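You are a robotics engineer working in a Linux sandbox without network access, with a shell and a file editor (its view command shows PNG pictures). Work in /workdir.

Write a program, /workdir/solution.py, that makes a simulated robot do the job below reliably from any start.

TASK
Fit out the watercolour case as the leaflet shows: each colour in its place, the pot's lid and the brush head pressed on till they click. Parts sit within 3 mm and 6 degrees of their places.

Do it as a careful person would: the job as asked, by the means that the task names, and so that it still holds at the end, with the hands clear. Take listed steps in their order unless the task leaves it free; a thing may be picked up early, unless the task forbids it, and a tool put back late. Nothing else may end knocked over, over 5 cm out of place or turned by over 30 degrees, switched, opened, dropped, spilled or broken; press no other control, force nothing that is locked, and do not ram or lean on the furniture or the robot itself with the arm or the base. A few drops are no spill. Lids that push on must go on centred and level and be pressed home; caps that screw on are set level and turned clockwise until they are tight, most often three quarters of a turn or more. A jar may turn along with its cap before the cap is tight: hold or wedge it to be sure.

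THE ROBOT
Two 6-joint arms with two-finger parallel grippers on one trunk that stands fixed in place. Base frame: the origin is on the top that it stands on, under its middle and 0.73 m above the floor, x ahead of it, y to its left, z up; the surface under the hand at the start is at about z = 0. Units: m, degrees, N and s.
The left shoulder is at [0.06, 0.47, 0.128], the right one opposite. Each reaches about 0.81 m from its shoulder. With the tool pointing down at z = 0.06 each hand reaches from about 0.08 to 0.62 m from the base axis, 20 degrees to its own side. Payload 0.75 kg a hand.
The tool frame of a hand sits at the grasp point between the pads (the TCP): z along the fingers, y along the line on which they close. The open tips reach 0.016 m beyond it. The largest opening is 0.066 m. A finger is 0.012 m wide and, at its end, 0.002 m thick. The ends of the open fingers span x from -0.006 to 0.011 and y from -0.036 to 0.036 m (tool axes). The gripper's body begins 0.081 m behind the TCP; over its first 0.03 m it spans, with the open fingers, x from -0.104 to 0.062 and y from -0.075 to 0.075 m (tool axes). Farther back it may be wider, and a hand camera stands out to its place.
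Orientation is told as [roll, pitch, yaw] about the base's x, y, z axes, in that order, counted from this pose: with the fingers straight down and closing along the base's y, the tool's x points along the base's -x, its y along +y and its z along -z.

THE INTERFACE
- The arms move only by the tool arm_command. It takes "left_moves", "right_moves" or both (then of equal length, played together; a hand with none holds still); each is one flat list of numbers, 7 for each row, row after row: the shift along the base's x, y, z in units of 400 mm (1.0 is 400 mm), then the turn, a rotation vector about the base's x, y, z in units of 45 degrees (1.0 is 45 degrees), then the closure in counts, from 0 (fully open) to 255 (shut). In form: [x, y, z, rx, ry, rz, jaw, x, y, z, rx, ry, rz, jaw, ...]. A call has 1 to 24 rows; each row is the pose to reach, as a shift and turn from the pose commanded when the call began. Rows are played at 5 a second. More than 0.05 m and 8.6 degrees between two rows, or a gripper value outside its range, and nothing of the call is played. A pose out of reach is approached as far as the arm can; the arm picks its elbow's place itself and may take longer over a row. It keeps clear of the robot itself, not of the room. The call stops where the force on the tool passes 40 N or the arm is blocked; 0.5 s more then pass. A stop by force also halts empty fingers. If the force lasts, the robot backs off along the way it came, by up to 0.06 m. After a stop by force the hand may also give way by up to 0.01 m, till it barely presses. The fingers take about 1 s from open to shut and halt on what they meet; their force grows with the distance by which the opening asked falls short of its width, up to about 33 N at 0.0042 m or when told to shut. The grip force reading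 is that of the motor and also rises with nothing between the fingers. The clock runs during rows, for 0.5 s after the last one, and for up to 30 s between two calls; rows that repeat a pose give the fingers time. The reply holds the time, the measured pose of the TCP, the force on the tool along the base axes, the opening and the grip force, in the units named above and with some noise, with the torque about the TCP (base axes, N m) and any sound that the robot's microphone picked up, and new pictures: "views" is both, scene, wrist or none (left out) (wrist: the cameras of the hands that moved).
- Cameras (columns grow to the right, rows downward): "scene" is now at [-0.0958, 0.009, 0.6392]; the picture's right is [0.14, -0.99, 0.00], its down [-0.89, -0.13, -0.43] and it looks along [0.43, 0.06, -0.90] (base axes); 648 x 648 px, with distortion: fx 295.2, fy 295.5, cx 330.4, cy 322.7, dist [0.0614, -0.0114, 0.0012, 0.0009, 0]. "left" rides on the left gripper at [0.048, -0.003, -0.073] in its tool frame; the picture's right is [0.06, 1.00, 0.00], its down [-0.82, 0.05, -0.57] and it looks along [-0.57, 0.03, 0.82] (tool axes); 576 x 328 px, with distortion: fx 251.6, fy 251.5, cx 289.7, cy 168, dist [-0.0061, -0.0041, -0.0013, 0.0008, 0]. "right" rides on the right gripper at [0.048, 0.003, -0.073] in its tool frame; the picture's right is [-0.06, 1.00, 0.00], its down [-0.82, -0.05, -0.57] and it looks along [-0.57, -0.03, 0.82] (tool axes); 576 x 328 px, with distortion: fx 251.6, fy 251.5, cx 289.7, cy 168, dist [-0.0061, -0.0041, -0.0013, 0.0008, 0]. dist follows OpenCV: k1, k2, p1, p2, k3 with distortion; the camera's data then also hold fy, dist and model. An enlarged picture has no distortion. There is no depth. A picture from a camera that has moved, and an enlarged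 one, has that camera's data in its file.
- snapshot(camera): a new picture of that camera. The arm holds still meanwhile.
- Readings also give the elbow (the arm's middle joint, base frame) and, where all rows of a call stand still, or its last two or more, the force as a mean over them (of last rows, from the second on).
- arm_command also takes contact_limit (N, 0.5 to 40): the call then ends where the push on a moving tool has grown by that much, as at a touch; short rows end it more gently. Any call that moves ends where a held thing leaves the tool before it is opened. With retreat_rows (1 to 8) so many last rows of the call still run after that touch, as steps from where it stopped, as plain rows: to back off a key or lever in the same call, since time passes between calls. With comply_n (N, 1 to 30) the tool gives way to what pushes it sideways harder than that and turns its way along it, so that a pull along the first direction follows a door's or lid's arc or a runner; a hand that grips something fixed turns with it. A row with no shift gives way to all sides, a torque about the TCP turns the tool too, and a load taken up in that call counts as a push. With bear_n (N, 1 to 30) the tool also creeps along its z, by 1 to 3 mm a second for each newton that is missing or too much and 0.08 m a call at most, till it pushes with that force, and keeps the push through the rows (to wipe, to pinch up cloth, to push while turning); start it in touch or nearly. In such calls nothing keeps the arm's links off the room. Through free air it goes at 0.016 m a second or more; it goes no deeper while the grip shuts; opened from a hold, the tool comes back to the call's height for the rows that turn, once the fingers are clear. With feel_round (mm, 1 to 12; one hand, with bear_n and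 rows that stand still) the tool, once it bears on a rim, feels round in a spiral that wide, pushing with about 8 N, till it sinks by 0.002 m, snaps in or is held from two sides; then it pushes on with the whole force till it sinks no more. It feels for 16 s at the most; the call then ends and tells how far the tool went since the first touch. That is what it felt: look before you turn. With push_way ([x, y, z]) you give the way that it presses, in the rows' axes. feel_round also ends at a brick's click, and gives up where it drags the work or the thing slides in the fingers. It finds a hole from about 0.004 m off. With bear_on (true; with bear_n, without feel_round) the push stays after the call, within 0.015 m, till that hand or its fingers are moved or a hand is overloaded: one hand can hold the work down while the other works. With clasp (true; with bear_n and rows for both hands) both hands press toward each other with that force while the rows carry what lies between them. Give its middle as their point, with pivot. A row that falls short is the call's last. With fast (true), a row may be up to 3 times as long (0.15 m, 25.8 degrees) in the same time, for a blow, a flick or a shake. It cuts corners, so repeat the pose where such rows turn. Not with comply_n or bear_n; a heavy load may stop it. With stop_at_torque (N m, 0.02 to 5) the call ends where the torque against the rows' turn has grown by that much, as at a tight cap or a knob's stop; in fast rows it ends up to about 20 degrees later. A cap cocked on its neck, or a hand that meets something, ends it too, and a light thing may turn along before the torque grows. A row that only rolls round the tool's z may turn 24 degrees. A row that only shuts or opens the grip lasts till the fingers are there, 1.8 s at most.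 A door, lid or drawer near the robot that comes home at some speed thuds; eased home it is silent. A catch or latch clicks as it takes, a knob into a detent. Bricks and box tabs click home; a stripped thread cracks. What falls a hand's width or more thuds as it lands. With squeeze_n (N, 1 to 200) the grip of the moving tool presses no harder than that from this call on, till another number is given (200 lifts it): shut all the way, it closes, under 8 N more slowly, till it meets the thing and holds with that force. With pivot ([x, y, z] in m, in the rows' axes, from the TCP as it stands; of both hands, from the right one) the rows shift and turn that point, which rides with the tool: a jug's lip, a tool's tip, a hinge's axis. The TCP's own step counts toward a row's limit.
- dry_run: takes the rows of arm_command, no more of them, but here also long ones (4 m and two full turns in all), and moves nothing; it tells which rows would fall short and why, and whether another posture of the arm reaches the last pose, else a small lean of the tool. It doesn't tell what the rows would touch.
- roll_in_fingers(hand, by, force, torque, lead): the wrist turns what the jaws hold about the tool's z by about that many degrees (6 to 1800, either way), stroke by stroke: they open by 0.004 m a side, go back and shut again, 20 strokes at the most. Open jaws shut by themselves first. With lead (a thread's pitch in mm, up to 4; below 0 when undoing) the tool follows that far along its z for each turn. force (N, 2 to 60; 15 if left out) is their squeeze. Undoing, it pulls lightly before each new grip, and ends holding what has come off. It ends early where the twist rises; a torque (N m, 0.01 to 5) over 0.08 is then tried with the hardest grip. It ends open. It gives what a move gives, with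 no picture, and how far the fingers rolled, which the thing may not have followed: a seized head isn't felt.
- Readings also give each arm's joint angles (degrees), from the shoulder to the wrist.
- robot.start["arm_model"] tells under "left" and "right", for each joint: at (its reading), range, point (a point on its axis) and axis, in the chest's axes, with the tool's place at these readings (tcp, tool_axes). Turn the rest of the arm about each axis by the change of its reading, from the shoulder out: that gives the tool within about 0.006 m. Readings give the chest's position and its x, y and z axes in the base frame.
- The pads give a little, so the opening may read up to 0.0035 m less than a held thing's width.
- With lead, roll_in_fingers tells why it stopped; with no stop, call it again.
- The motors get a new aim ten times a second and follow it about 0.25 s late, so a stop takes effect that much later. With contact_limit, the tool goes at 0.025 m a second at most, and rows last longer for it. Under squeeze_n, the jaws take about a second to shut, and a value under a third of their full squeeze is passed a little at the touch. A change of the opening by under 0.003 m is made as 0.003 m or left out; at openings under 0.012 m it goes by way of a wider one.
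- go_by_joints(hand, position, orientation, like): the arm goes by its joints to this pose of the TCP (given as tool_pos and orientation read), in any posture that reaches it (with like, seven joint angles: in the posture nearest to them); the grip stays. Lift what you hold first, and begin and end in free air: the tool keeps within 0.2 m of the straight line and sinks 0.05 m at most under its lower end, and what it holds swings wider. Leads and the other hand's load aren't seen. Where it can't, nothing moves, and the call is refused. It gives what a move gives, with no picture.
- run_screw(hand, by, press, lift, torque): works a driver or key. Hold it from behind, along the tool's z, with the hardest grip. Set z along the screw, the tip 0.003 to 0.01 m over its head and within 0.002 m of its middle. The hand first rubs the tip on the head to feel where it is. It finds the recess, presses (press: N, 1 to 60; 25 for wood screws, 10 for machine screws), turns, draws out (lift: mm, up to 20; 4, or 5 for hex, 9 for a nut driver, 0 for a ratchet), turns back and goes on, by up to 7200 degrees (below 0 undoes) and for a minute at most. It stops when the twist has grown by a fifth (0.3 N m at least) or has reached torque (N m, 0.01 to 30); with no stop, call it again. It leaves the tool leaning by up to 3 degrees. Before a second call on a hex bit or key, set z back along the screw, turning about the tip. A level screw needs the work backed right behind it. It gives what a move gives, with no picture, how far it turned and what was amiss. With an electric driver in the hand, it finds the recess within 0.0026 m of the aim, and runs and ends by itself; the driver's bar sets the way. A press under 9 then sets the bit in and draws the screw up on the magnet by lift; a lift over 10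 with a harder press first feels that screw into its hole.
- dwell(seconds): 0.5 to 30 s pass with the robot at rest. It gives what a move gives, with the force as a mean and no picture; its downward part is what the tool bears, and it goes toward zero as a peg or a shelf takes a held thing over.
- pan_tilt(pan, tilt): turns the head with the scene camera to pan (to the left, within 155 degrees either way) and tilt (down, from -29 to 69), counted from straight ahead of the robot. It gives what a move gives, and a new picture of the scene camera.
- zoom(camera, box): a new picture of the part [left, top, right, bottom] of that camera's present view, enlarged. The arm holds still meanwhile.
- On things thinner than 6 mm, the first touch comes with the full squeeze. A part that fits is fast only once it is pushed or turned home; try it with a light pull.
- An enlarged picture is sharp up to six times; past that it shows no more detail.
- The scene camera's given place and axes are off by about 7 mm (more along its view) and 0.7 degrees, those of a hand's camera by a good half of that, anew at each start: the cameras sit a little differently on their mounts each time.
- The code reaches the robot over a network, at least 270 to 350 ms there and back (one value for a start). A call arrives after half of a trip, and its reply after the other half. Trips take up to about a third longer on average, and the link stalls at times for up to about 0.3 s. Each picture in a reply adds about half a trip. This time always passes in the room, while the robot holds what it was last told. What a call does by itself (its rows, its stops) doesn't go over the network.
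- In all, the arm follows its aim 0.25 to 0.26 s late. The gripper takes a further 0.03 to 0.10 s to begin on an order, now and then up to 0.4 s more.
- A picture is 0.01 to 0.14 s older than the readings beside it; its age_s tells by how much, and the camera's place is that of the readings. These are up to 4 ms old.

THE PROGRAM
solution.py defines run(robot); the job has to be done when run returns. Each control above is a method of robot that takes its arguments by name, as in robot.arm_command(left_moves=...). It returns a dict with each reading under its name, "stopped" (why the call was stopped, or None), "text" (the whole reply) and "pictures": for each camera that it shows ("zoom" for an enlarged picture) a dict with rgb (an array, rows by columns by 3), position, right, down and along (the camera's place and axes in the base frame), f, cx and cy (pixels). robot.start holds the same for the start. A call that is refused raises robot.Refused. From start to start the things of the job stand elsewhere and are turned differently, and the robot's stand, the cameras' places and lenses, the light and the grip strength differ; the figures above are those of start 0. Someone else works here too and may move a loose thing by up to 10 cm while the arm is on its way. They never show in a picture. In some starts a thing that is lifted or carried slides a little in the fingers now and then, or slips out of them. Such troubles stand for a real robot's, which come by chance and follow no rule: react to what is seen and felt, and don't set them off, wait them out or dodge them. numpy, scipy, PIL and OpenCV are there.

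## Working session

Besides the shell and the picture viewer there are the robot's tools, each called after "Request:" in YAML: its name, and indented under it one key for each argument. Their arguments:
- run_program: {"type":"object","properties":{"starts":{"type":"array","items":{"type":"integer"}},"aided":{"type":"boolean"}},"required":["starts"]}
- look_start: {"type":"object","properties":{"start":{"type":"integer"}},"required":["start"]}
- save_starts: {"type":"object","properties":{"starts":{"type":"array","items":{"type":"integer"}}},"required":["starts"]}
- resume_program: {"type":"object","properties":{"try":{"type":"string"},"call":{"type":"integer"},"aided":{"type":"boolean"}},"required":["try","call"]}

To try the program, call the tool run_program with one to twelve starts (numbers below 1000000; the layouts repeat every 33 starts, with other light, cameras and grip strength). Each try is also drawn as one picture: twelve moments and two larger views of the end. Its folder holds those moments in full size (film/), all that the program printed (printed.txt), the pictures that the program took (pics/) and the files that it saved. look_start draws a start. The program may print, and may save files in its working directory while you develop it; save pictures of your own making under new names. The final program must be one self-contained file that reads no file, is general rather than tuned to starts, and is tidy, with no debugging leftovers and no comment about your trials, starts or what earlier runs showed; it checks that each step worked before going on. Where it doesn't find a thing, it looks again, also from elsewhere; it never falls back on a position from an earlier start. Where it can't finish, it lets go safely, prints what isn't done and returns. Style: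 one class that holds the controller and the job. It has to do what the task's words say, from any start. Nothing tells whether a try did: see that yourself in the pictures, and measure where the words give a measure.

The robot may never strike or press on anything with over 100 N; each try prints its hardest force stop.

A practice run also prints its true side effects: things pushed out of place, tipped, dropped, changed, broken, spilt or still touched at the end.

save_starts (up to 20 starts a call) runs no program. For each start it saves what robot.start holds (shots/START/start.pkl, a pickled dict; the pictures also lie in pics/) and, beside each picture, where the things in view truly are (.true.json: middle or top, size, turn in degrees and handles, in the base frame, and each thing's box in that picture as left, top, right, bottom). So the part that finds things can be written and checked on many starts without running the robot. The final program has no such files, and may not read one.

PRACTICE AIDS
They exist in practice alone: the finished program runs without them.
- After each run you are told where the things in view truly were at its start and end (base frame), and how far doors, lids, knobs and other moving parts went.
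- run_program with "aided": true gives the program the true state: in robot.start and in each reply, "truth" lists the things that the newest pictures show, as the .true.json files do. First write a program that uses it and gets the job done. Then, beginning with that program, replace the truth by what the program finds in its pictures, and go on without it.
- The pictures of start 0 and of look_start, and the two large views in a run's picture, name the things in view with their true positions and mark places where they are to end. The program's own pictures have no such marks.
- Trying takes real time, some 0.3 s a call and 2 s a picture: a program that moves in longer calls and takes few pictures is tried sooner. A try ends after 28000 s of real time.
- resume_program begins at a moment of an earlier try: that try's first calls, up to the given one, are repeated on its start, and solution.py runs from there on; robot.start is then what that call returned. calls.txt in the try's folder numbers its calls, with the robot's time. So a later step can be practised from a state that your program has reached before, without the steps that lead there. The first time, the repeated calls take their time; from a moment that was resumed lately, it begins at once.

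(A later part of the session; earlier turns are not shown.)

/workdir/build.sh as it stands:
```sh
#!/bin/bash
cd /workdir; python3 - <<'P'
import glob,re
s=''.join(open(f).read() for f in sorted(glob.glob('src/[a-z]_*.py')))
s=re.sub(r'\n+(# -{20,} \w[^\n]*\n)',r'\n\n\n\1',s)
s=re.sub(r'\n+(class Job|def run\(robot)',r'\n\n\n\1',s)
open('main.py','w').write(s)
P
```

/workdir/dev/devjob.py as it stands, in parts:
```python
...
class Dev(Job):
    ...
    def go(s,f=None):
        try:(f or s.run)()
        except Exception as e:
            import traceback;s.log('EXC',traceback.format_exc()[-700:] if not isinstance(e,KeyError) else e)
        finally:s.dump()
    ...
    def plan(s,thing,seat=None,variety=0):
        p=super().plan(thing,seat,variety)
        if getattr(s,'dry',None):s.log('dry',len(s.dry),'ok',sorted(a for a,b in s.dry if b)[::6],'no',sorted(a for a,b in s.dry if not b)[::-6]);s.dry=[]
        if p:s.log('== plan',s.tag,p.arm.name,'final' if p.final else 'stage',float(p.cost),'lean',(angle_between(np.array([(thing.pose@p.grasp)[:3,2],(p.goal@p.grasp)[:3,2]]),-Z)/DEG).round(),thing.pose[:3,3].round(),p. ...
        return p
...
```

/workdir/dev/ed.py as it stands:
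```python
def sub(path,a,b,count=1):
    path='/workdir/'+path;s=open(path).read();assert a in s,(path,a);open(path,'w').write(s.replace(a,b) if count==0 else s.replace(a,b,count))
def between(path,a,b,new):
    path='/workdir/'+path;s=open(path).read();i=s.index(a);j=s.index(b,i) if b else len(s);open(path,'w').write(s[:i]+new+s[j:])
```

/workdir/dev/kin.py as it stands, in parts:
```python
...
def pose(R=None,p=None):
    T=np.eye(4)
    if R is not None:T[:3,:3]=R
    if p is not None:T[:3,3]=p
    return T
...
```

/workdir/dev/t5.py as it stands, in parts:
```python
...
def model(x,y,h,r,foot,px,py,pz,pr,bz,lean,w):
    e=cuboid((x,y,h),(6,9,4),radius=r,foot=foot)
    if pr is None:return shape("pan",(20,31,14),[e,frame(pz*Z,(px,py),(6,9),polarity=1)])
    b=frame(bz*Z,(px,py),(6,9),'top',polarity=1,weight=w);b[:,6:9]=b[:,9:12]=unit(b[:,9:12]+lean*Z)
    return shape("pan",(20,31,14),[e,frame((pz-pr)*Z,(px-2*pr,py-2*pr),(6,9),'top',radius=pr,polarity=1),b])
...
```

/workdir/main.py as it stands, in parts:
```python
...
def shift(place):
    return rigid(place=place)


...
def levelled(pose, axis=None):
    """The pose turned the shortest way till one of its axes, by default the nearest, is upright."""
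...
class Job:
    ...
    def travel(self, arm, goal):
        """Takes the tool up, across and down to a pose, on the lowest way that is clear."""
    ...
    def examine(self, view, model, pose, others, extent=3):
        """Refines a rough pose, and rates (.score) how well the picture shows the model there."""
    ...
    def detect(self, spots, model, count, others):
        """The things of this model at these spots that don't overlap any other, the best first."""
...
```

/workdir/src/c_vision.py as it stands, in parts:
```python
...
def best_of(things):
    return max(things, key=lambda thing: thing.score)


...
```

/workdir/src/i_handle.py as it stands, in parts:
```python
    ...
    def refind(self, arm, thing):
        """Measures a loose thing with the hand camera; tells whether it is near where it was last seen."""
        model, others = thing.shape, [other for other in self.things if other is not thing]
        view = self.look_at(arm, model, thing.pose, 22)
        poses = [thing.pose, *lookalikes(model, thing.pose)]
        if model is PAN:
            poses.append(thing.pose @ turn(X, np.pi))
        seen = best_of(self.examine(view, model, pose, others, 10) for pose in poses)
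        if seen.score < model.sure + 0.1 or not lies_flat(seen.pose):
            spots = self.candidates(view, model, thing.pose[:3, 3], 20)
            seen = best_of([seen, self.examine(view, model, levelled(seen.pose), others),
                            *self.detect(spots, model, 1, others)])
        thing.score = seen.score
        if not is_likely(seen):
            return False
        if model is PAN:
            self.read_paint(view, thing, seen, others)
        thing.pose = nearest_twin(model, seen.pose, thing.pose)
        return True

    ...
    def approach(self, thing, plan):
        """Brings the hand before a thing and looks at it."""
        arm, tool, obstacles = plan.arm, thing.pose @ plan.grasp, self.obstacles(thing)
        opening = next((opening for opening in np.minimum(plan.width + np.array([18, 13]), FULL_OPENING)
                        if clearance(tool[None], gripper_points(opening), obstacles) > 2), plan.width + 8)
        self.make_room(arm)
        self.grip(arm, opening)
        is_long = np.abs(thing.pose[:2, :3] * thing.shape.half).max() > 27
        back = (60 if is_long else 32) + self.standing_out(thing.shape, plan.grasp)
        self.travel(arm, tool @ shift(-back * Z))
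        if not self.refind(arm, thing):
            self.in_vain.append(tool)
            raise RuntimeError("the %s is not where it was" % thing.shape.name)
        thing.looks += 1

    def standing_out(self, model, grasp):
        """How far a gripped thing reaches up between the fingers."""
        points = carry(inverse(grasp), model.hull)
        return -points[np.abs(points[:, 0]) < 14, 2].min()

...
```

```bash
cd /workdir; cat src/c_vision.py; cat dev/t24.py
```

```text
# ---------------------------------------------------------------- pictures

def camera_pose(picture):
    axes = np.column_stack([picture["right"], picture["down"], picture["along"]])
    return rigid(Rotation.from_matrix(axes).as_matrix(), 1000 * np.array(picture["position"]))


def make_view(picture, pose):
    rgb = np.asarray(picture["rgb"], np.float32)
    return SimpleNamespace(rgb=rgb, smooth=cv2.GaussianBlur(rgb, (0, 0), 0.7), pose=pose,
                           f=picture["f"], centre=np.array([picture["cx"], picture["cy"]]),
                           free=np.ones(rgb.shape[:2], np.uint8), white=None, shade=0)


def project(view, points):
    local = (points - view.pose[:3, 3]) @ view.pose[:3, :3]
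    return view.f * local[..., :2] / np.maximum(local[..., 2:], 1) + view.centre


def sample(image, pixels):
    flat = pixels.reshape(-1, 2).astype(np.float32)
    padded = np.resize(flat, (len(flat) // 256 + 1, 256, 2))
    values = cv2.remap(image, padded, None, cv2.INTER_LINEAR, borderMode=cv2.BORDER_REPLICATE)
    return values.reshape(-1, 3)[:len(flat)].reshape(pixels.shape[:-1] + (3,))


def in_sight(view, pixels):
    height, width = view.free.shape
    column, row = np.moveaxis(np.clip(pixels, 0, [width - 1, height - 1]).astype(int), -1, 0)
    inside = (column > 2) & (row > 2) & (column < width - 3) & (row < height - 3)
    return inside & (view.free[row, column] > 0)


def covered(points, eye, things):
    """Which points lie in or behind any of these things."""
    hidden = np.zeros(points.shape[:-1], bool)
    for thing in things:
        to_thing, half = inverse(thing.pose), thing.shape.half + [0.4, 0.4, -0.3]
        start = spin(to_thing, points) + to_thing[:3, 3]
        way = spin(to_thing, eye - points) + 1e-9
        ends = (-half - start) / way, (half - start) / way
        enter, leave = np.minimum(*ends).max(-1), np.maximum(*ends).min(-1)
        if thing.shape.is_round:
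            nearest = -(start * way)[..., :2].sum(-1) / (way[..., :2] ** 2).sum(-1)
            closest = start + way * np.clip(nearest, np.maximum(enter, 0), leave)[..., None]
            leave = np.where(np.hypot(closest[..., 0], closest[..., 1]) < half[0], leave, -1)
        hidden |= np.maximum(enter, 0) < np.minimum(leave, 1)
    return hidden


def visible_edges(view, thing, others):
    """World points, pixels, picture normals, weights and polarities of the edges in sight."""
    eye = view.pose[:3, 3]
    points, directions, weights = outline(thing.shape.edges, (inverse(thing.pose) @ view.pose)[:3, 3])
    points, directions = carry(thing.pose, points), spin(thing.pose, directions)
    pixels = project(view, points)
    tangents = unit(project(view, points + 0.1 * directions) - pixels)
    keep = (weights > 0) & in_sight(view, pixels)
    keep[keep] = ~covered(points[keep], eye, [other for other in others if other is not thing])
    normals = tangents[:, ::-1] * [-1, 1]
    return SimpleNamespace(points=points[keep], pixels=pixels[keep], normals=normals[keep],
                           weights=weights[keep], polarity=thing.shape.edges[keep, 16],
                           rows=keep, share=weights[keep].sum() / max(weights.sum(), 1e-9))


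def seek_edges(view, edges, reach):
    """Offset along its normal (pixels) and strength of the picture's edge nearest to each point."""
    steps = np.arange(-reach - 2, reach + 3)
    normals = edges.normals[:, None, None]
    patch = (edges.pixels[:, None, None] + normals * steps[:, None, None]
             + normals[..., ::-1] * [1, -1] * np.array([-2, -0.7, 0.7, 2])[:, None])
    profile = sample(view.smooth, patch).mean(2)
    change = (profile[:, 2:] - profile[:, :-2]) / 2
    strength = np.sqrt((change ** 2).mean(2))
    before, here, after = strength[:, :-2], strength[:, 1:-1], strength[:, 2:]
    peak = (here >= before) & (here > after)
    merit = peak * here / (here + 3) * np.exp(-0.5 * (steps[2:-2] / (0.6 * reach)) ** 2)
    merit *= np.where(change[:, 1:-1].sum(2) * edges.polarity[:, None] < 0, 0.3, 1)
    best = np.arange(len(merit)), merit.argmax(1)
    bend = np.minimum(before[best] - 2 * here[best] + after[best], -1e-6)
    offset = steps[2:-2][best[1]] + np.clip(0.5 * (before[best] - after[best]) / bend, -0.5, 0.5)
    return offset, here[best] * peak[best]


def pixels_per_mm(view, place):
    return view.f / max((place - view.pose[:3, 3]) @ view.pose[:3, 2], 1)


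def leeway(lengths, degrees, axes=np.eye(4)):
    """Weights of a pose's prior, from the expected errors along and about the given axes."""
    spread = np.r_[np.broadcast_to(lengths, 3), DEG * np.broadcast_to(degrees, 3)]
    return np.kron(np.eye(2), axes[:3, :3].T) / spread[:, None]


def fit(view, priors, others=(), camera=None, reaches=(4, 3, 2, 2)):
    """Moves things, and the camera if it has a prior, till their edges lie on the picture's.

    priors is a list of (thing, leeway); a thing whose leeway is None stays. Each thing gets
    .match, the share of its visible edges that were found, and .share, the share in sight.
    Returns the summed weight of the edges found.
    """
    things = [thing for thing, _ in priors]
    loose = [(item, prior, item.pose) for item, prior in [*priors, (view, camera)]
             if prior is not None]
    for reach in reaches:
        slopes, offsets, weights = [], [], []
        for thing in things:
            edges = visible_edges(view, thing, others)
            offset, strength = seek_edges(view, edges, reach)
            local = (edges.points - view.pose[:3, 3]) @ view.pose[:3, :3]
            pull = np.column_stack([edges.normals, -(edges.normals * local[:, :2]).sum(1) / local[:, 2]])
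            pull = spin(view.pose, pull * view.f / local[:, 2:])
            slopes.append(np.hstack([
                np.hstack([pull, np.cross(edges.points - item.pose[:3, 3], pull)])
                * ((item is thing) - (item is view)) for item, _, _ in loose]))
            offsets.append(offset)
            weights.append(edges.weights * strength ** 2 / (strength ** 2 + 2))
        slopes, offsets, weights = np.vstack(slopes), np.hstack(offsets), np.hstack(weights)
        held = np.zeros((slopes.shape[1],) * 2)
        for i, (_, prior, _) in enumerate(loose):
            held[6 * i:6 * i + 6, 6 * i:6 * i + 6] = prior.T @ prior
        drift = np.hstack([gap(item.pose, start) for item, _, start in loose])
        step = np.zeros(len(drift))
        for scale in (0.5 * reach, 0.3 * reach, 0.2 * reach, 0.2 * reach):
            robust = slopes.T * weights / (1 + ((offsets - slopes @ step) / scale) ** 2)
            step = np.linalg.solve(robust @ slopes + held, robust @ offsets - held @ drift)
        for i, (item, _, _) in enumerate(loose):
            item.pose = nudged(item.pose, step[6 * i:6 * i + 6])
    evidence = 0
    for thing in things:
        edges = visible_edges(view, thing, others)
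        tolerance = 0.6 + 0.12 * pixels_per_mm(view, thing.pose[:3, 3])
        offset, strength = seek_edges(view, edges, 2)
        found = np.exp(-0.5 * (offset / tolerance) ** 2) * np.sqrt(strength ** 2 / (strength ** 2 + 9))
        dx, dy = (edges.pixels - project(view, thing.pose[:3, 3])).T
        sector = (np.arctan2(dy, dx) * 4 / np.pi + 4).astype(int)
        totals, hits = (np.bincount(sector, edges.weights * part) + 1e-9 for part in (1, found))
        all_round = np.exp(totals @ np.log(0.04 + 0.96 * hits / totals) / (totals.sum() + 1e-9))
        thing.match = all_round * totals.sum() / (totals.sum() + 0.06 * thing.shape.edges[:, 15].sum())
        thing.share = edges.share
        evidence += hits.sum()
    return evidence


def fit_best(view, item, starts, priors, others=(), camera=None):
    """Fits with an item (a thing or the view) at each of several starts, and keeps the best."""
    items = [view] + [thing for thing, _ in priors]
    prior = next(prior for other, prior in [*priors, (view, camera)] if other is item)
    expected, poses, results = item.pose, [other.pose for other in items], []
    for start in starts:
        for other, pose in zip(items, poses):
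            other.pose = start if other is item else pose
        evidence = fit(view, priors, others, camera, (5, 4, 3, 2, 2))
        surprise = np.log1p(np.sum((prior @ gap(item.pose, expected)) ** 2) / 4)
        results.append((evidence - 3 * surprise, [dict(vars(other)) for other in items]))
    for other, state in zip(items, max(results, key=lambda result: result[0])[1]):
        vars(other).update(state)


def colour_fit(view, model, poses, others=()):
    """How well (0 to 1) the picture has the model's colours at each pose."""
    eye, skin = view.pose[:3, 3], model.skin
    if not len(skin):
        return np.ones(len(poses))
    spots = skin[:, None, :3] + grid(*[np.linspace(-1, 1, 4)] * 2) @ skin[:, 3:9].reshape(-1, 2, 3)
    points = carry(poses, spots.reshape(-1, 3)).reshape(-1, *spots.shape)
    normals = spin(poses, np.cross(skin[:, 3:6], skin[:, 6:9]))
    pixels = project(view, points)
    facing = (unit(eye - points) * unit(normals)[:, :, None]).sum(-1)
    weights = ((facing - 0.2).clip(0) * np.linalg.norm(normals, axis=-1, keepdims=True)
               * in_sight(view, pixels) * ~covered(points, eye, others))
    painted = skin[:, 9:] == ANY_PAINT
    paints = np.array(list(PAINTS.values()))[:len(PAINTS) if painted.any() else 1]
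    colours = np.where(painted, paints[:, None], skin[:, 9:])[:, None, :, None]
    seen = sample(view.smooth, pixels) / view.white
    level = (seen * unit(colours)).sum(-1)
    hue_error = np.sqrt(((seen ** 2).sum(-1) - level ** 2).clip(0)) / (0.05 + 0.06 * level)
    upness, full = unit(normals)[..., 2:].clip(0), np.linalg.norm(colours, axis=-1)
    mean = (level * weights).sum(-1, keepdims=True) / (weights.sum(-1, keepdims=True) + 1e-9)
    mean = np.clip(mean, (0.25 + 0.45 * upness ** 2) * (1 - view.shade) * full, 1.4 * full)
    evenness = np.maximum(upness, painted[:, :1]) * (1 - 2 * view.shade)
    level_error = (level - mean) / (0.04 + mean * (0.3 - 0.22 * evenness))
    agreement = 1 / (1 + (hue_error ** 2 + level_error ** 2) ** 2 / 4)
    shares = weights / (weights.sum((1, 2), keepdims=True) + 1e-3)
    telling = (5 * shares[:, painted[:, 0]].sum((1, 2)) + ~painted.any() + view.shade).clip(0, 1)
    return (0.78 + 0.22 * telling) * (agreement * shares).sum((2, 3)).max(0)


def paint_misfits(view, pan, others):
    """How much worse than the best each paint fits a pan: on its top (row 0) or its underside (row 1)."""
    eye, place = view.pose[:3, 3], pan.pose[:3, 3]
    facing = unit(eye - place) @ pan.pose[:3, 2]
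    side = 1 if facing > 0 else -1
    points = carry(pan.pose, grid(np.linspace(-6, 6, 5), np.linspace(-11, 11, 7), [7 * side]))
    pixels, upness = project(view, points), max(side * pan.pose[2, 2], 0)
    shown = in_sight(view, pixels) & ~covered(points, eye, [o for o in others if o is not pan])
    if shown.sum() < 6 or abs(facing) < max(0.25, 0.5 / pixels_per_mm(view, place)):
        return np.zeros((2, len(PAINTS)))
    tint = np.median(sample(view.smooth, pixels[shown]), 0) / view.white + 1e-3
    sheens = np.array([0, 0.02 + 0.15 * view.shade])[:, None, None]
    paints = (0.55 + 0.5 * upness) * np.array([*PAINTS.values(), (1, 1, 1)]) + sheens
    hue_error = (tint / tint.sum() - paints / paints.sum(2, keepdims=True)) / 0.03
    level_error = np.log(tint.sum() / paints.sum(2)) / (0.5 - 0.25 * upness + 0.3 * view.shade)
    *painted, bare = np.log1p((hue_error ** 2).sum(2) + level_error ** 2).min(0)
    return np.array([painted, [bare] * len(painted)])[::side] - min(*painted, bare)


def turn_over(pan):
    """Takes the other broad face of a pan for its top."""
    pan.pose, pan.paints = pan.pose @ turn(X, np.pi), pan.paints[::-1]


def edge_maps(view, plane, cells, cell):
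    """Edge strength (0 to 1) in eight directions on a square grid of a plane, 2 * cells + 1 wide."""
    fine = max(1, round(cell * pixels_per_mm(view, plane[:3, 3]) / 1.2))
    pitch, width = cell / fine, 2 * cells * fine + 1
    on_plane = np.array([[pitch, 0, -cells * cell], [0, pitch, -cells * cell], [0, 0, 0], [0, 0, 1]])
    lens = np.array([[view.f, 0, view.centre[0]], [0, view.f, view.centre[1]], [0, 0, 1]])
    warp = lens @ (inverse(view.pose) @ plane @ on_plane)[:3]
    image, free = (cv2.warpPerspective(source, warp, (width, width),
                                       flags=cv2.INTER_LINEAR | cv2.WARP_INVERSE_MAP)
                   for source in (view.smooth, view.free))
    free = cv2.erode(free, np.ones((5, 5), np.uint8))
    dx, dy = cv2.Sobel(image, -1, 1, 0, scale=1 / 8), cv2.Sobel(image, -1, 0, 1, scale=1 / 8)
    mean = np.full((1, 3), 1 / 3, np.float32)
    xx, xy, yy = (cv2.blur(cv2.transform(a, mean), (3, 3)) for a in (dx * dx, dx * dy, dy * dy))
    maps = []
    for angle in np.arange(8) * np.pi / 8:
        cos, sin = float(np.cos(angle)), float(np.sin(angle))
        along = np.maximum(xx * cos ** 2 + 2 * xy * cos * sin + yy * sin ** 2, 0)
        clear = np.maximum(np.sqrt(np.maximum(xx + yy - along, 0)) - 1.3 * np.sqrt(along), 0)
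        strength = np.where(free > 0, clear / (clear + 1.5), np.float32(0.2))
        maps.append(cv2.GaussianBlur(strength, (0, 0), 0.45 * fine)[::fine, ::fine])
    return np.array(maps)


def search(view, edges, poses, plane, extent, cell, count=48):
    """Slides each pose within a plane, by up to extent either way, and scores its edges.

    Returns the best score at each shift, the number of the pose that has it, and the shifts.
    """
    points, directions, weights = outline(edges, (inverse(poses) @ view.pose)[:, :3, 3])
    points, directions = carry(poses, points), spin(poses, directions)
    total = np.cumsum(weights + 1e-9, axis=1)
    marks = (np.arange(count) + 0.5) / count * total[:, -1:]
    chosen = np.arange(len(poses))[:, None], (total[:, None] < marks[..., None]).sum(2)
    source = (inverse(plane) @ view.pose)[:3, 3]
    spots = []
    for p in points[chosen], points[chosen] + 0.1 * directions[chosen]:
        ray = carry(inverse(plane), p) - source
        spots.append((source - ray * source[2] / ray[..., 2:])[..., :2] / cell)
    tangent = spots[1] - spots[0]
    sector = np.round(np.arctan2(tangent[..., 1], tangent[..., 0]) * 8 / np.pi).astype(int) % 8
    spot, slide = np.clip(np.round(spots[0]), -250, 250).astype(int), int(np.ceil(extent / cell))
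    margin = np.abs(spot).max()
    maps = (1000 * edge_maps(view, plane, slide + margin, cell)).astype(np.uint16)
    span = 2 * slide + 1
    windows = sliding_window_view(maps, (span, span), axis=(1, 2))
    scores = np.array([windows[k, s[:, 1] + margin, s[:, 0] + margin].sum(0, dtype=np.uint16)
                       for k, s in zip(sector, spot)])
    steps = cell * np.arange(-slide, slide + 1)
    shifts = steps[None, :, None] * plane[:3, 0] + steps[:, None, None] * plane[:3, 1]
    evidence = total[:, -1] / (total[:, -1] + 0.06 * edges[:, 15].sum())
    return scores * (evidence / (900 * count)).astype(np.float32)[:, None, None], shifts


def matches(view, thing, extent, turns=((0, 0, 0),), depths=(0,), others=(), count=1):
    """The best poses of a thing when moved across and along the line of sight, and by turns (degrees)."""
    edges = visible_edges(view, thing, others)
    if len(edges.points) < 8:
        return thing.pose[None]
    middle = edges.points.mean(0)
    ray = unit(middle - view.pose[:3, 3])
    across = unit(np.cross(view.pose[:3, 1], ray))
    plane = rigid(np.column_stack([across, np.cross(ray, across), ray]), middle)
    poses = all_pairs(shift(middle + np.outer(depths, ray)), turn(turns, DEG) @ shift(-middle) @ thing.pose)
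    cell = max(1.2 / pixels_per_mm(view, middle), extent / 30)
    scores, shifts = search(view, thing.shape.edges[edges.rows], poses, plane, extent, cell, 64)
    best = scores.max(0)
    peaks = np.argwhere(best == cv2.dilate(best, np.ones((5, 5))))
    peaks = peaks[np.argsort(-best[tuple(peaks.T)])[:count]]
    return np.array([shift(shifts[i, j]) @ poses[scores[:, i, j].argmax()] for i, j in peaks])


def best_of(things):
    return max(things, key=lambda thing: thing.score)


def is_likely(thing):
    return thing.score > thing.shape.sure - 0.16
from off import *
out=[]
for r in sorted(sum([glob.glob(f'/workdir/runs/{p}_start*') for p in sys.argv[1:]],[])):
    run=os.path.basename(r)
    for n in numbers(run,'refind'):
        J=load(run,n)
        if J.p['tag']!='brush handle':continue
        t=nearest(J,'handle');b=t.pose
        if b[2,2]>.9 and run[:3]=='038':continue
        v=J.look_at();others=[o for o in J.things if o is not t]
        c=[J.examine(v,HANDLE,p,others,10) for p in [b]+lookalikes(HANDLE,b)]
        s=best_of(c);wrong=[x.score for x in c if apart(x.pose,s.pose)>3 or x.pose[:3,2]@s.pose[:3,2]<0]
        print(run[-7:],n,'score %.2f match %.2f share %.2f colour %.2f wrong %.2f'%(s.score,s.match,s.share,colour_fit(v,HANDLE,s.pose[None],others)[0],max(wrong,default=0)),s.pose[:3,3].round(1),s.pose[:3,2].round(2),flush=True)
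        im=draw(v,[s],others,1);p=project(v,s.pose[:3,3]);x=int(np.clip(p[0]-70,0,im.shape[1]-140));im=im[:,x:x+140].copy();cv2.putText(im,f'{run[-2:]} {n} {s.score:.2f}',(4,14),0,.5,(0,255,255));out.append(im)
sheet(out,12)
```

```bash
cd /workdir; cat src/a_geom.py src/b_shapes.py src/z_run.py
```

```text
"""Fits out the watercolour case with two arms, a scene camera and two hand cameras.

Every part has an edge model that is searched for and fitted in enlarged pictures. Cameras and
arms are calibrated on the case. A part is measured just before it is gripped, again in the hand
together with its place, and once more after it is let go. Lengths are in mm, angles in radians.
"""
from types import SimpleNamespace

import cv2
import numpy as np
from numpy.lib.stride_tricks import sliding_window_view
from scipy.optimize import least_squares, linear_sum_assignment
from scipy.spatial.transform import Rotation

DEG = np.pi / 180
X, Y, Z = np.eye(3)


# ---------------------------------------------------------------- rigid motions

def unit(v):
    return v / (np.linalg.norm(v, axis=-1, keepdims=True) + 1e-12)


def rigid(rotation=np.eye(3), place=np.zeros(3)):
    """Poses (4 x 4) from rotation matrices and places; leading axes broadcast."""
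    lead = np.broadcast_shapes(np.shape(rotation)[:-2], np.shape(place)[:-1])
    pose = np.zeros(lead + (4, 4))
    pose[..., :3, :3], pose[..., :3, 3], pose[..., 3, 3] = rotation, place, 1
    return pose


def shift(place):
    return rigid(place=place)


def turn(axis, angle=1.0):
    """Poses turned by the rotation vectors axis * angle."""
    vector = np.asarray(axis, float) * np.asarray(angle, float)[..., None]
    matrices = Rotation.from_rotvec(vector.reshape(-1, 3)).as_matrix()
    return rigid(matrices.reshape(vector.shape + (3,)))


def inverse(pose):
    back = np.swapaxes(pose[..., :3, :3], -1, -2)
    return rigid(back, -(back @ pose[..., :3, 3:])[..., 0])


def spin(pose, vectors):
    return vectors @ np.swapaxes(pose[..., :3, :3], -1, -2)


def carry(pose, points):
    return spin(pose, points) + pose[..., None, :3, 3]


def nudged(pose, step):
    """The pose shifted by step[:3] and turned about its own origin by step[3:], in outer axes."""
    return rigid(turn(step[3:])[:3, :3] @ pose[:3, :3], pose[:3, 3] + step[:3])


def gap(pose, base):
    """The step that nudges base into pose."""
    rotation = Rotation.from_matrix(pose[:3, :3] @ base[:3, :3].T)
    return np.r_[pose[:3, 3] - base[:3, 3], rotation.as_rotvec()]


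def apart(pose, other):
    return np.linalg.norm((pose - other)[:3, 3])


def angle_between(a, b):
    return np.arccos(np.clip((unit(a) * unit(b)).sum(-1), -1, 1))


def lies_flat(pose):
    """Whether one of the pose's axes is upright."""
    return np.abs(pose[..., 2, :3]).max(-1) > np.cos(2 * DEG)


def levelled(pose, axis=None):
    """The pose turned the shortest way till one of its axes, by default the nearest, is upright."""
    if axis is None:
        nearest = np.abs(pose[2, :3]).argmax()
        axis = np.eye(3)[nearest] * np.sign(pose[2, nearest])
    up = spin(pose, axis)
    return nudged(pose, np.r_[0, 0, 0, unit(np.cross(up, Z) + 1e-9 * X) * angle_between(up, Z)])


def all_pairs(first, second):
    """Every pose of first followed by every pose of second."""
    return (first.reshape(-1, 1, 4, 4) @ second.reshape(1, -1, 4, 4)).reshape(-1, 4, 4)


def grid(*axes):
    return np.stack(np.meshgrid(*axes, indexing="ij"), -1).reshape(-1, len(axes)).astype(float)


# ---------------------------------------------------------------- arm kinematics

def arm_links(model, chest):
    """Link sizes from the robot's arm model, for joints that turn about z, y, y, z, y, z."""
    shoulder, elbow, wrist = 1000 * np.array(model["point"])[[1, 3, 5]]
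    upper, fore, hand = elbow - shoulder, wrist - elbow, 1000 * np.array(model["tcp"]) - wrist
    lean = np.arcsin(unit(upper) @ np.cross(model["axis"][1], Z)) - DEG * model["at"][1]
    return SimpleNamespace(shoulder=1000 * np.array(chest) + shoulder, upper=np.linalg.norm(upper),
                           upper_lean=lean, fore=np.linalg.norm(fore), hand=np.linalg.norm(hand))


def forward(links, q):
    """Tool poses for joint angles q (..., 6)."""
    q = np.moveaxis(np.asarray(q, float), -1, 0)
    waist = turn(Z, q[0])
    upper, fore = waist @ turn(Y, q[1] + links.upper_lean), waist @ turn(Y, q[1] + q[2])
    tool = fore @ turn(Z, q[3]) @ turn(Y, q[4]) @ turn(Z, q[5])
    tool[..., :3, 3] = (links.shoulder + links.upper * upper[..., :3, 2]
                        + links.fore * fore[..., :3, 2] + links.hand * tool[..., :3, 2])
    return tool


def backward(links, tool):
    """Joint angles with the elbow up and the wrist bent down; out of reach the arm is straight."""
    x, y, z = np.moveaxis(tool[..., :3, 3] - links.hand * tool[..., :3, 2] - links.shoulder, -1, 0)
    waist, out = np.arctan2(y, x), np.hypot(x, y)
    span, slope = np.hypot(out, z), np.arctan2(out, z)
    a, b = links.upper, links.fore
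    upper = slope - np.arccos(np.clip((a * a + span ** 2 - b * b) / (2 * a * span), -1, 1))
    fore = slope + np.arccos(np.clip((b * b + span ** 2 - a * a) / (2 * b * span), -1, 1))
    w = turn(Y, -fore) @ turn(Z, -waist) @ tool
    shoulder = upper - links.upper_lean
    return np.stack([waist, shoulder, fore - shoulder, np.arctan2(w[..., 1, 2], w[..., 0, 2]),
                     np.arccos(np.clip(w[..., 2, 2], -1, 1)),
                     np.arctan2(w[..., 2, 1], -w[..., 2, 0])], -1)


def lead(q, heading):
    """How far the aims must lie ahead of the soft joints: for weight, and for friction."""
    upper, fore = np.sin(q[1]), np.sin(q[1] + q[2])
    sag = np.array([0, 1.05 * upper + 0.78 * fore, 0.6 * fore, 0, 0, 0])
    friction = np.array([0.27, 0.27 + 0.36 * abs(sag[1]), 0.42, 0.11, 0.11, 0.33])
    return DEG * (friction * heading - sag)


def thrifty_step(slopes, error):
    """A joint step against a weighted error; as every move scatters, it moves few joints."""
    slopes[:3, 5] = 0
    choices = slopes * grid(*[(0, 1)] * 6)[1:, None]
    steps = np.linalg.pinv(choices, 1e-9) @ error
    scatter = choices * DEG * np.array([0.09, 0.12, 0.16, 0.08, 0.1, 0.12])
    return steps[np.argmin(((steps @ slopes.T - error) ** 2).sum(1) + (scatter ** 2).sum((1, 2)))]


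# ---------------------------------------------------------------- edge models
# A row of an edge table: point, direction, the normals of the two faces that meet there, radius
# of rounding, side and slope (for the outline of a round wall), weight, and polarity (1 where
# the inside of a loop is known to be darker).

def edge_rows(points, direction, faces, radius=0, side=0, slope=0, weight=1, polarity=0):
    vectors = [np.broadcast_to(v, points.shape) for v in (points, direction, *faces)]
    numbers = [np.broadcast_to(n, len(points)) for n in (radius, side, slope, weight, polarity)]
    return np.column_stack(vectors + numbers).astype(float)


def meeting_faces(kind, out):
    return {"flat": (Z, Z), "top": (Z, out), "shoulder": (unit(Z + 4 * out), out), "foot": (-Z, out),
            "floor": (-out, -out)}[kind]


def line(a, b, count, faces=(Z, Z), **traits):
    a, b = np.array(a, float), np.array(b, float)
    along = (np.arange(count) + 0.9) / (count + 0.8)
    return edge_rows(a + along[:, None] * (b - a), unit(b - a), faces, **traits)


def frame(centre, size, counts, kind="flat", **traits):
    """A level rectangle, run through anticlockwise."""
    corners = centre + np.array([[-1, -1, 0], [1, -1, 0], [1, 1, 0], [-1, 1, 0]]) * [*size, 0] / 2
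    return np.vstack([line(corners[i], corners[(i + 1) % 4], counts[i % 2],
                           meeting_faces(kind, out), **traits)
                      for i, out in enumerate((-Y, X, Y, -X))])


def ring(centre, diameter, count, kind="flat", **traits):
    out = turn(Z, (np.arange(count) + 0.5) * 2 * np.pi / count)[:, :3, 0]
    return edge_rows(centre + out * diameter / 2, np.cross(Z, out), meeting_faces(kind, out),
                     **traits)


def cuboid(size, counts, radius=0, foot=0):
    """The edges of a box, rounded by radius; at the foot, shade hides that much more of it."""
    x, y, z = np.array(size) - 2 * radius
    uprights = [line((a * x / 2, b * y / 2, radius), (a * x / 2, b * y / 2, radius + z), counts[2],
                     (a * X, b * Y), radius=radius) for a in (1, -1) for b in (1, -1)]
    return np.vstack([frame((radius + z) * Z, (x, y), counts, "top", radius=radius),
                      frame((radius + foot) * Z, (x, y), counts, "foot", radius=radius), *uprights])


def wall(profile, count):
    """Both outlines of a round wall with this profile of (height, diameter) pairs."""
    rows, along = [], (np.arange(count) + 0.7) / (count + 0.4)
    for (z0, d0), (z1, d1) in zip(profile, profile[1:]):
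        rows += [edge_rows(np.outer(z0 + along * (z1 - z0), Z), Z, (Z, Z), side=side,
                           radius=(d0 + along * (d1 - d0)) / 2, slope=(d1 - d0) / (z1 - z0) / 2)
                 for side in (1, -1)]
    return np.vstack(rows)


def pocket(centre, size, depth, counts):
    """Rim and floor of a rectangular hollow or, if size is one number, of a round one."""
    loop = ring if np.isscalar(size) else frame
    return np.vstack([loop(np.array(centre, float), size, counts),
                      loop(centre - depth * Z, size, counts, "floor", weight=0.7)])


def outline(edges, eye):
    """Points, directions and weights (0 if unseen) of the edges for eyes in the model's frame."""
    point, direction, face_a, face_b = (edges[:, i:i + 3] for i in (0, 3, 6, 9))
    radius, side, slope, weight = edges[:, 12:16].T
    sight = eye[..., None, :] - point
    ray = unit(sight)
    facing_a, facing_b = (ray * face_a).sum(-1), (ray * face_b).sum(-1)
    crease = np.minimum(facing_a, facing_b) > 0
    middle, grazing = unit(face_a + face_b), unit(np.cross(direction, ray))
    grazing *= np.sign((grazing * middle).sum(-1))[..., None]
    out = np.where(crease[..., None], middle, grazing)
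    slant = np.where(crease, np.minimum(1, 3 * np.minimum(facing_a, facing_b)), 1)
    seen = (weight * slant * np.linalg.norm(np.cross(direction, ray), axis=-1)
            * (np.maximum(facing_a, facing_b) > 0) * np.where(crease & (radius > 0), 0.2, 1))
    direction = np.broadcast_to(direction, out.shape).copy()
    k = side != 0
    if k.any():
        level = sight[..., k, :] * [1, 1, 0]
        cos = (slope[k] * sight[..., k, 2] + radius[k]) / (np.linalg.norm(level, axis=-1) + 1e-9)
        cos = np.clip(cos, -1, 1)[..., None]
        out[..., k, :] = unit(level) * cos + np.cross(Z, unit(level)) * side[k, None] * np.sqrt(1 - cos ** 2)
        direction[..., k, :] = Z + slope[k, None] * out[..., k, :]
        seen[..., k] = weight[k] * (np.abs(cos[..., 0]) < 0.9)
    return point + radius[:, None] * out, direction, seen


def patch(centre, u, v, colour):
    """A row of a skin table: a face's middle, its half sides, and its colour (white is 1)."""
    return np.r_[centre, u, v, np.broadcast_to(colour, 3)]


def box_skin(size, inset, colour, top_colour):
    half, rows = np.array(size) / 2, []
    for i, sign in grid(range(3), (1, -1)).astype(int):
        u, v = (np.eye(3)[(i + k) % 3] * (half - inset) for k in (1, 2))
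        rows.append(patch(half[2] * Z + sign * np.eye(3)[i] * half, u, sign * v,
                          top_colour if i == 2 and sign > 0 else colour))
    return rows


def round_skin(low, high, diameter, colour, taper=0):
    return [patch((low + high) / 2 * Z + out * diameter / 2, np.cross(Z, out) * diameter / 16,
                  (high - low) / 2 * (Z - taper * out), colour)
            for out in turn(Z, np.arange(12) * np.pi / 6)[:, :3, 0]]


def shape(name, size, edges, skin=np.zeros((0, 12)), is_round=False, leans=((0, 1),), grip=0,
          sure=0.6, squeeze=200):
    """A model whose origin is the middle of its bounding box; its tables start from its foot.

    leans lists the ways it is looked for: (degrees off upright, number of directions). It is
    gripped on its axis, grip above its middle, and counts as found from a score of sure on.
    """
    edges, skin, half = np.vstack(edges), np.array(skin, float), np.array(size) / 2
    edges[:, 2] -= half[2]
    skin[:, 2] -= half[2]
    hull = grid(*[np.linspace(-1, 1, 3 + int(h / 4)) for h in half])
    hull = hull[np.abs(hull).max(1) == 1]
    if is_round:
        hull[:, :2] = unit(hull[:, :2]) * np.abs(hull[:, :2]).max(1, keepdims=True)
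    return SimpleNamespace(name=name, half=half, edges=edges, skin=skin, hull=hull * half,
                           is_round=is_round, leans=leans, grip=grip, sure=sure, squeeze=squeeze)


def attitudes(model, cell):
    """Turned poses to look for a model in, so close together that one fits within about a cell."""
    steps = int(np.pi * np.linalg.norm(model.half[:2 + model.is_round]) / cell / 1.9) + 1
    poses = []
    for degrees, count in model.leans:
        leaning = turn(turn(Z, np.arange(count) * np.pi / count)[:, :3, 0], DEG * degrees)
        yaws = 2 * steps if 0 < degrees < 180 else 1 if model.is_round else steps
        poses.append(all_pairs(turn(Z, np.arange(yaws) * np.pi / steps), leaning))
    return np.concatenate(poses)


PAINTS = {"yellow": (0.95, 0.80, 0.12), "orange": (0.94, 0.45, 0.14), "red": (0.81, 0.21, 0.19),
          "pink": (0.92, 0.46, 0.65), "purple": (0.41, 0.24, 0.59), "blue": (0.17, 0.29, 0.70),
          "teal": (0.14, 0.60, 0.60), "green": (0.23, 0.55, 0.20), "beige": (0.85, 0.71, 0.52),
          "brown": (0.41, 0.25, 0.17), "grey": (0.55, 0.57, 0.60), "black": (0.18, 0.19, 0.19)}
ANY_PAINT, WOOD, SLATE, BRASS = -1, (0.55, 0.39, 0.295), (0.41, 0.47, 0.49), (0.75, 0.56, 0.12)
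CELL_PITCH, CELL_DEPTH = 26.0, 4.5

BOARD = shape("board", (320, 820, 12), [frame(12 * Z, (320, 820), (10, 24))])
LEAFLET = shape("leaflet", (305, 424, 100), [
    frame(100 * Z, (305, 424), (14, 20)), frame((-100.7, -128.7, 100), (69, 100), (12, 16))])
CASE = shape("case", (189.8, 271.5, 22), [
    cuboid((189.8, 271.5, 22), (20, 28, 1)),
    pocket((60.8, 38.2, 22), (40, 168.6), 4.2, (6, 22)),
    pocket((0.7, 38.2, 22), (40, 168.6), 4.2, (6, 22)),
    pocket((-57.7, 88.5, 22), 51.6, 6.2, 28),
    pocket((-57.8, 12.1, 22), (34.2, 52.3), 7, (6, 9)),
    pocket((52.7, -92.5, 22), 43.1, 11.5, 28),
    ring((-42.6, -92.6, 22), 12.6, 14),
    frame((-77.6, -85.6, 22), (14.3, 50.5), (3, 8))])
PAN = shape("pan", (20, 31, 14), [
    cuboid((20, 31, 13.4), (6, 9, 4), radius=1.2, foot=0.4),
    frame(13.8 * Z, (17.8, 28.7), (6, 9), polarity=1)],
    box_skin((20, 31, 14), 2.4, 1.08, ANY_PAINT),
    leans=((0, 1), (16, 4), (32, 6), (48, 6), (68, 4), (90, 2), (120, 2), (180, 1)), grip=0.5)
CARRIER = shape("carrier", (166, 38, 12), [
    cuboid((166, 38, 12), (28, 8, 2)),
    *[pocket(((i - 2.5) * CELL_PITCH, 0, 12), (21.6, 32.8), CELL_DEPTH, (3, 4)) for i in range(6)]],
    leans=((0, 1), (4.5, 2), (9, 4), (14, 4), (22, 1)), grip=0.5)
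DISH = shape("dish", (50, 50, 18), [
    ring(18 * Z, 50, 32, "top"), pocket((0, 0, 18), 43.9, 14, 32), ring(0 * Z, 50, 32, "foot"),
    wall([(0, 50), (18, 50)], 3)],
    [patch(4 * Z, 8 * X, 8 * Y, 0.95), *round_skin(3, 15, 50, 1)],
    True, ((0, 1), (12, 1), (24, 1), (36, 1)))
BLOCK = shape("block", (50, 32, 22), [cuboid((50, 32, 22), (12, 8, 5), radius=3.1)],
              box_skin((50, 32, 22), 4, (0.6, 0.8, 0.92), (0.5, 0.75, 0.92)),
              leans=((0, 1), (14, 4), (28, 6), (42, 4), (90, 2)), sure=0.48, squeeze=4)
POT = shape("pot", (42, 42, 47.5), [
    ring(47.5 * Z, 35, 28, "top"), ring(47.5 * Z, 31, 28, polarity=1),
    ring(35 * Z, 34, 28, "shoulder", radius=4), ring(2 * Z, 38, 28, "foot", radius=2),
    wall([(3, 42), (33, 42)], 8)],
    [*round_skin(5, 30, 42, 1), *round_skin(37, 39.5, 38.5, 1, taper=0.8)],
    True, ((0, 1), (10, 1), (20, 1), (30, 1), (40, 1), (75, 1), (90, 1), (105, 1)))
LID = shape("lid", (41, 41, 12), [
    ring(11 * Z, 39, 36, "top", radius=1), ring(0 * Z, 41, 36, "foot"),
    wall([(0, 41), (11, 41)], 3)],
    [patch(12 * Z, 12.5 * X, 12.5 * Y, (0.37, 0.53, 0.86))],
    True, ((0, 1), (14, 1), (28, 1), (42, 1)), grip=-2, sure=0.5)
HANDLE = shape("handle", (12, 12, 81), [
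    wall([(0, 12), (70, 12)], 16), ring(70 * Z, 12, 14, "top"), ring(0 * Z, 12, 12, "foot"),
    wall([(71, 6), (80, 6)], 3), ring(81 * Z, 3.8, 6, "top")],
    [face for piece in ((1, 17, 11), (19, 50, 11), (54, 69, 11), (71, 80, 5))
     for face in round_skin(*piece, BRASS)],
    True, ((0, 1), (5, 1), (72, 1), (90, 1), (108, 1)), grip=3, sure=0.45)
HEAD = shape("head", (12, 12, 57.6), [
    wall([(0, 12), (17.6, 12), (32.7, 7.7)], 5), ring(0 * Z, 12, 24, "foot"),
    ring(32.5 * Z, 7.8, 12, "foot"),
    wall([(32.7, 7.7), (38.7, 8.4), (44.7, 7), (50.7, 4.4), (57.6, 0.6)], 2)],
    [*round_skin(3, 24, 10, 0.2), *round_skin(36, 48, 6, (0.66, 0.47, 0.35))],
    True, ((0, 1), (90, 1)), grip=-21)
STAND = shape("stand", (40, 40, 15.5), [cuboid((40, 40, 15.5), (8, 8, 2)), ring(15.5 * Z, 14, 12)],
              [patch(15.5 * Z + 14 * out, 3 * out, 17 * np.cross(Z, out), (0.88, 0.75, 0.55))
               for out in (X, Y, -X, -Y)], sure=0.42)

PARTS = STAND, HEAD, HANDLE, POT, LID, DISH, BLOCK, CARRIER, PAN


def places_in(case):
    """The places, each with its step in the leaflet.

    A part sinks by depth into the seat on its base, where it has some play.
    """
    def place(step, name, model, base, x, y, depth, play, yaw=0, snaps=False, paint=None):
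        top = (base.shape.half[2] + model.half[2] - depth) * Z
        return SimpleNamespace(step=step, name=name, shape=model, base=base, depth=depth, play=play,
                               snaps=snaps, paint=paint, thing=None, clicked=False, tries=0,
                               seat=shift(top + [x, y, 0]) @ turn(Z, DEG * yaw))

    root = SimpleNamespace(shape=CASE, thing=case)
    carriers = [place(2, row + " carrier", CARRIER, root, x, 38.2, 4.2, 1.1, 90)
                for row, x in (("far", 60.8), ("near", 0.7))]
    pans = [place(3 + i // 6, name + " pan", PAN, carriers[i // 6], (2.5 - i % 6) * CELL_PITCH, 0,
                  CELL_DEPTH, 0.8, paint=i) for i, name in enumerate(PAINTS)]
    dish = place(5, "dish", DISH, root, -57.7, 88.5, 6.2, 0.8)
    block = place(5, "block", BLOCK, root, -57.8, 12.1, 6.5, 1.1, 90)
    pot = place(6, "pot", POT, root, 52.7, -92.5, 11.5, 0.55)
    lid = place(7, "lid", LID, pot, 0, 0, 8.4, 0.6, snaps=True)
    handle = place(8, "brush handle", HANDLE, root, -42.6, -92.6, 16.4, 0.3)
    head = place(9, "brush head", HEAD, handle, 0, 0, 11, 0.4, snaps=True)
    return [*carriers, *pans, dish, block, pot, lid, handle, head]

def run(robot):
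    Job(robot).run()
```

```bash
cd /workdir; cat dev/t21.py; cat dev/off.py; ls runs | tail -30 | tr '\n' ' '; df -h /workdir | tail -1
```

```text
from off import *
import re
tag=sys.argv[1];name=sys.argv[2];out=[]
for r in sorted(sum([glob.glob(f'/workdir/runs/{p}_start*') for p in sys.argv[3:]],[])):
    run=os.path.basename(r)
    for n in numbers(run,'refind'):
        J=load(run,n)
        if J.p['tag'] not in tag.split(','):continue
        t=nearest(J,name);b=t.pose
        try:J.refind(J.arm,t)
        except RuntimeError:pass
        print(run[-7:],n,'%.2f'%t.score,dg(t.pose,b).round(1),'tilt %.0f'%(angle_between(t.pose[:3,2],Z)/DEG),flush=True)
        im=draw(J.view,[t],J.things);cv2.putText(im,f'{run} {n} {t.score:.2f}',(4,14),0,.5,(0,255,255));out.append(cv2.resize(im,None,fx=.6,fy=.6,interpolation=cv2.INTER_AREA))
sheet(out,5)
import sys,glob,os
os.environ['OMP_NUM_THREADS']=os.environ['OPENBLAS_NUM_THREADS']='1'
sys.path.insert(0,'/workdir');sys.path.insert(0,'/workdir/dev')
from devjob import *
from plot import sheet
def rundir(run):return sorted(glob.glob('/workdir/runs/'+run+'*'))[0]
def load(run,n):
    """An offline job, frozen at hand view n."""
    p=pickle.load(open(f'{rundir(run)}/dbg/{n:03d}.pkl','rb'))
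    J=Job.__new__(Job);J.things=[SimpleNamespace(shape=MODELS[m],pose=q) for m,q in p['things']]
    J.board,J.case=J.things[:2];J.places=places_in(J.case);J.casts=p['casts'];J.grasps={m.name:grasps(m) for m in PARTS} if 0 else None
    for pl in J.places:
        if 'placed' in p:
            k=p['placed'].get(pl.name) or p['placed'].get(pl.name[:-4])
            if k:pl.thing=J.things[k[0]]
        elif pl.base.thing:
            pl.thing=next((t for t in J.things if t.shape is pl.shape and np.linalg.norm((t.pose-J.seat(pl))[:3,3])<1.5),None)
    v=make_view(dict(rgb=p['rgb'],f=p['f'],cx=p['centre'][0],cy=p['centre'][1]),p['pose'])
    v.free=np.unpackbits(p['free'])[:v.free.size].reshape(v.free.shape).copy()
    v.shade=.45;J.doubts=[];J.earlier=[];J.leaflet=fake_leaflet(J);J.p=p;J.view=v;J.look_at=lambda *a,**k:J.balance(v,p['camera']);J.tool=lambda arm,q=None:arm.drift@inverse(p.get('drift',np.eye(4)))@p['tool']
    J.arm=SimpleNamespace(name=p['camera'],opening=p['opening'],grasp=p['grasp'],drift=p.get('drift',np.eye(4)),held=None)
    if p['held']:
        c=[t for t in J.things if t.shape.name==p['held'] and all(t is not pl.thing for pl in J.places)]
        J.arm.held=min(c,key=lambda t:np.linalg.norm((t.pose-p['tool'])[:3,3]))
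    return J
def nearest(J,name=None):
    T=J.p['tool'];c=[t for t in J.things[2:] if name in(None,t.shape.name)]
    return min(c,key=lambda t:np.linalg.norm((inverse(T)@t.pose)[:3,3]*[1,1,.1]))
def numbers(run,kind):return sorted(int(os.path.basename(f)[:-len(kind)-5]) for f in glob.glob(f'{rundir(run)}/dbg/*_{kind}.png'))
import json
def scene_job(run,state=None):
    r=rundir(run);L=pickle.load(open(r+'/log.pkl','rb'))
    f=sorted(glob.glob(r+'/dbg/state*.pk'),key=lambda s:int(s.split('state')[-1][:-3]))
    f=f[0] if state is None else [x for x in f if int(x.split('state')[-1][:-3])<=state][-1]
    J=Job.__new__(Job);vars(J).update(Un(open(f,'rb')).load());J.r=r;J.earlier=getattr(J,"earlier",[]);J.in_vain=getattr(J,"in_vain",[]);J.leaflet=getattr(J,"leaflet",None) or fake_leaflet(J);return J
def scene_pic(J,n):
    f=f'{J.r}/pics/{n:03d}_zoom.json';j=json.load(open(f));im=cv2.imread(f[:-4]+'png')[...,::-1]
    return J.balance(make_view(dict(rgb=im,f=j['f'],cx=j['cx'],cy=j['cy']),J.scene_pose),'scene') if im.shape[0]==648 else None
038_start33 038_start34 038_start36 038_start38 038_start39 038_start41 038_start42 038_start43 039_start12 039_start13 039_start14 039_start15 039_start16 039_start17 039_start18 039_start19 040_start45 040_start46 040_start47 040_start48 040_start49 040_start50 040_start51 040_start52 041_start78 041_start79 041_start80 041_start81 041_start82 041_start83 /dev/vda        252G   23G   59G  28% /
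```

```bash
cd /workdir; PYTHONPATH=dev python3 - <<'E'
from ed import *
sub('src/i_handle.py','''        back = (60 if is_long else 32) + self.standing_out(thing.shape, plan.grasp)
        self.travel(arm, tool @ shift(-back * Z))
''','''        standoff = 25 * X - 60 * Z if is_long else -32 * Z
        self.travel(arm, tool @ shift(standoff - self.standing_out(thing.shape, plan.grasp) * Z))
''')
sub('src/i_handle.py','''            seen = best_of([seen, self.examine(view, model, levelled(seen.pose), others),
                            *self.detect(spots, model, 1, others)])
''','''            rivals = [rival for rival in self.detect(spots, model, 1, others)
                      if rival.score > model.sure or abs(rival.pose[2, 2] - thing.pose[2, 2]) < 0.7]
            seen = best_of([seen, self.examine(view, model, levelled(seen.pose), others), *rivals])
''')
E
./build.sh; cat > solution.py <<'E'
import sys
sys.path.insert(0,'/workdir');sys.path.insert(0,'/workdir/dev')
from devjob import *
def run(robot):
    J=Dev(robot);J.limit=7;J.most=11;J.tip=20;J.only=['brush handle','brush head'];J.drop=['handle','head'];J.go()
E
python3 -c "import main"
```

```text
(no output)
```

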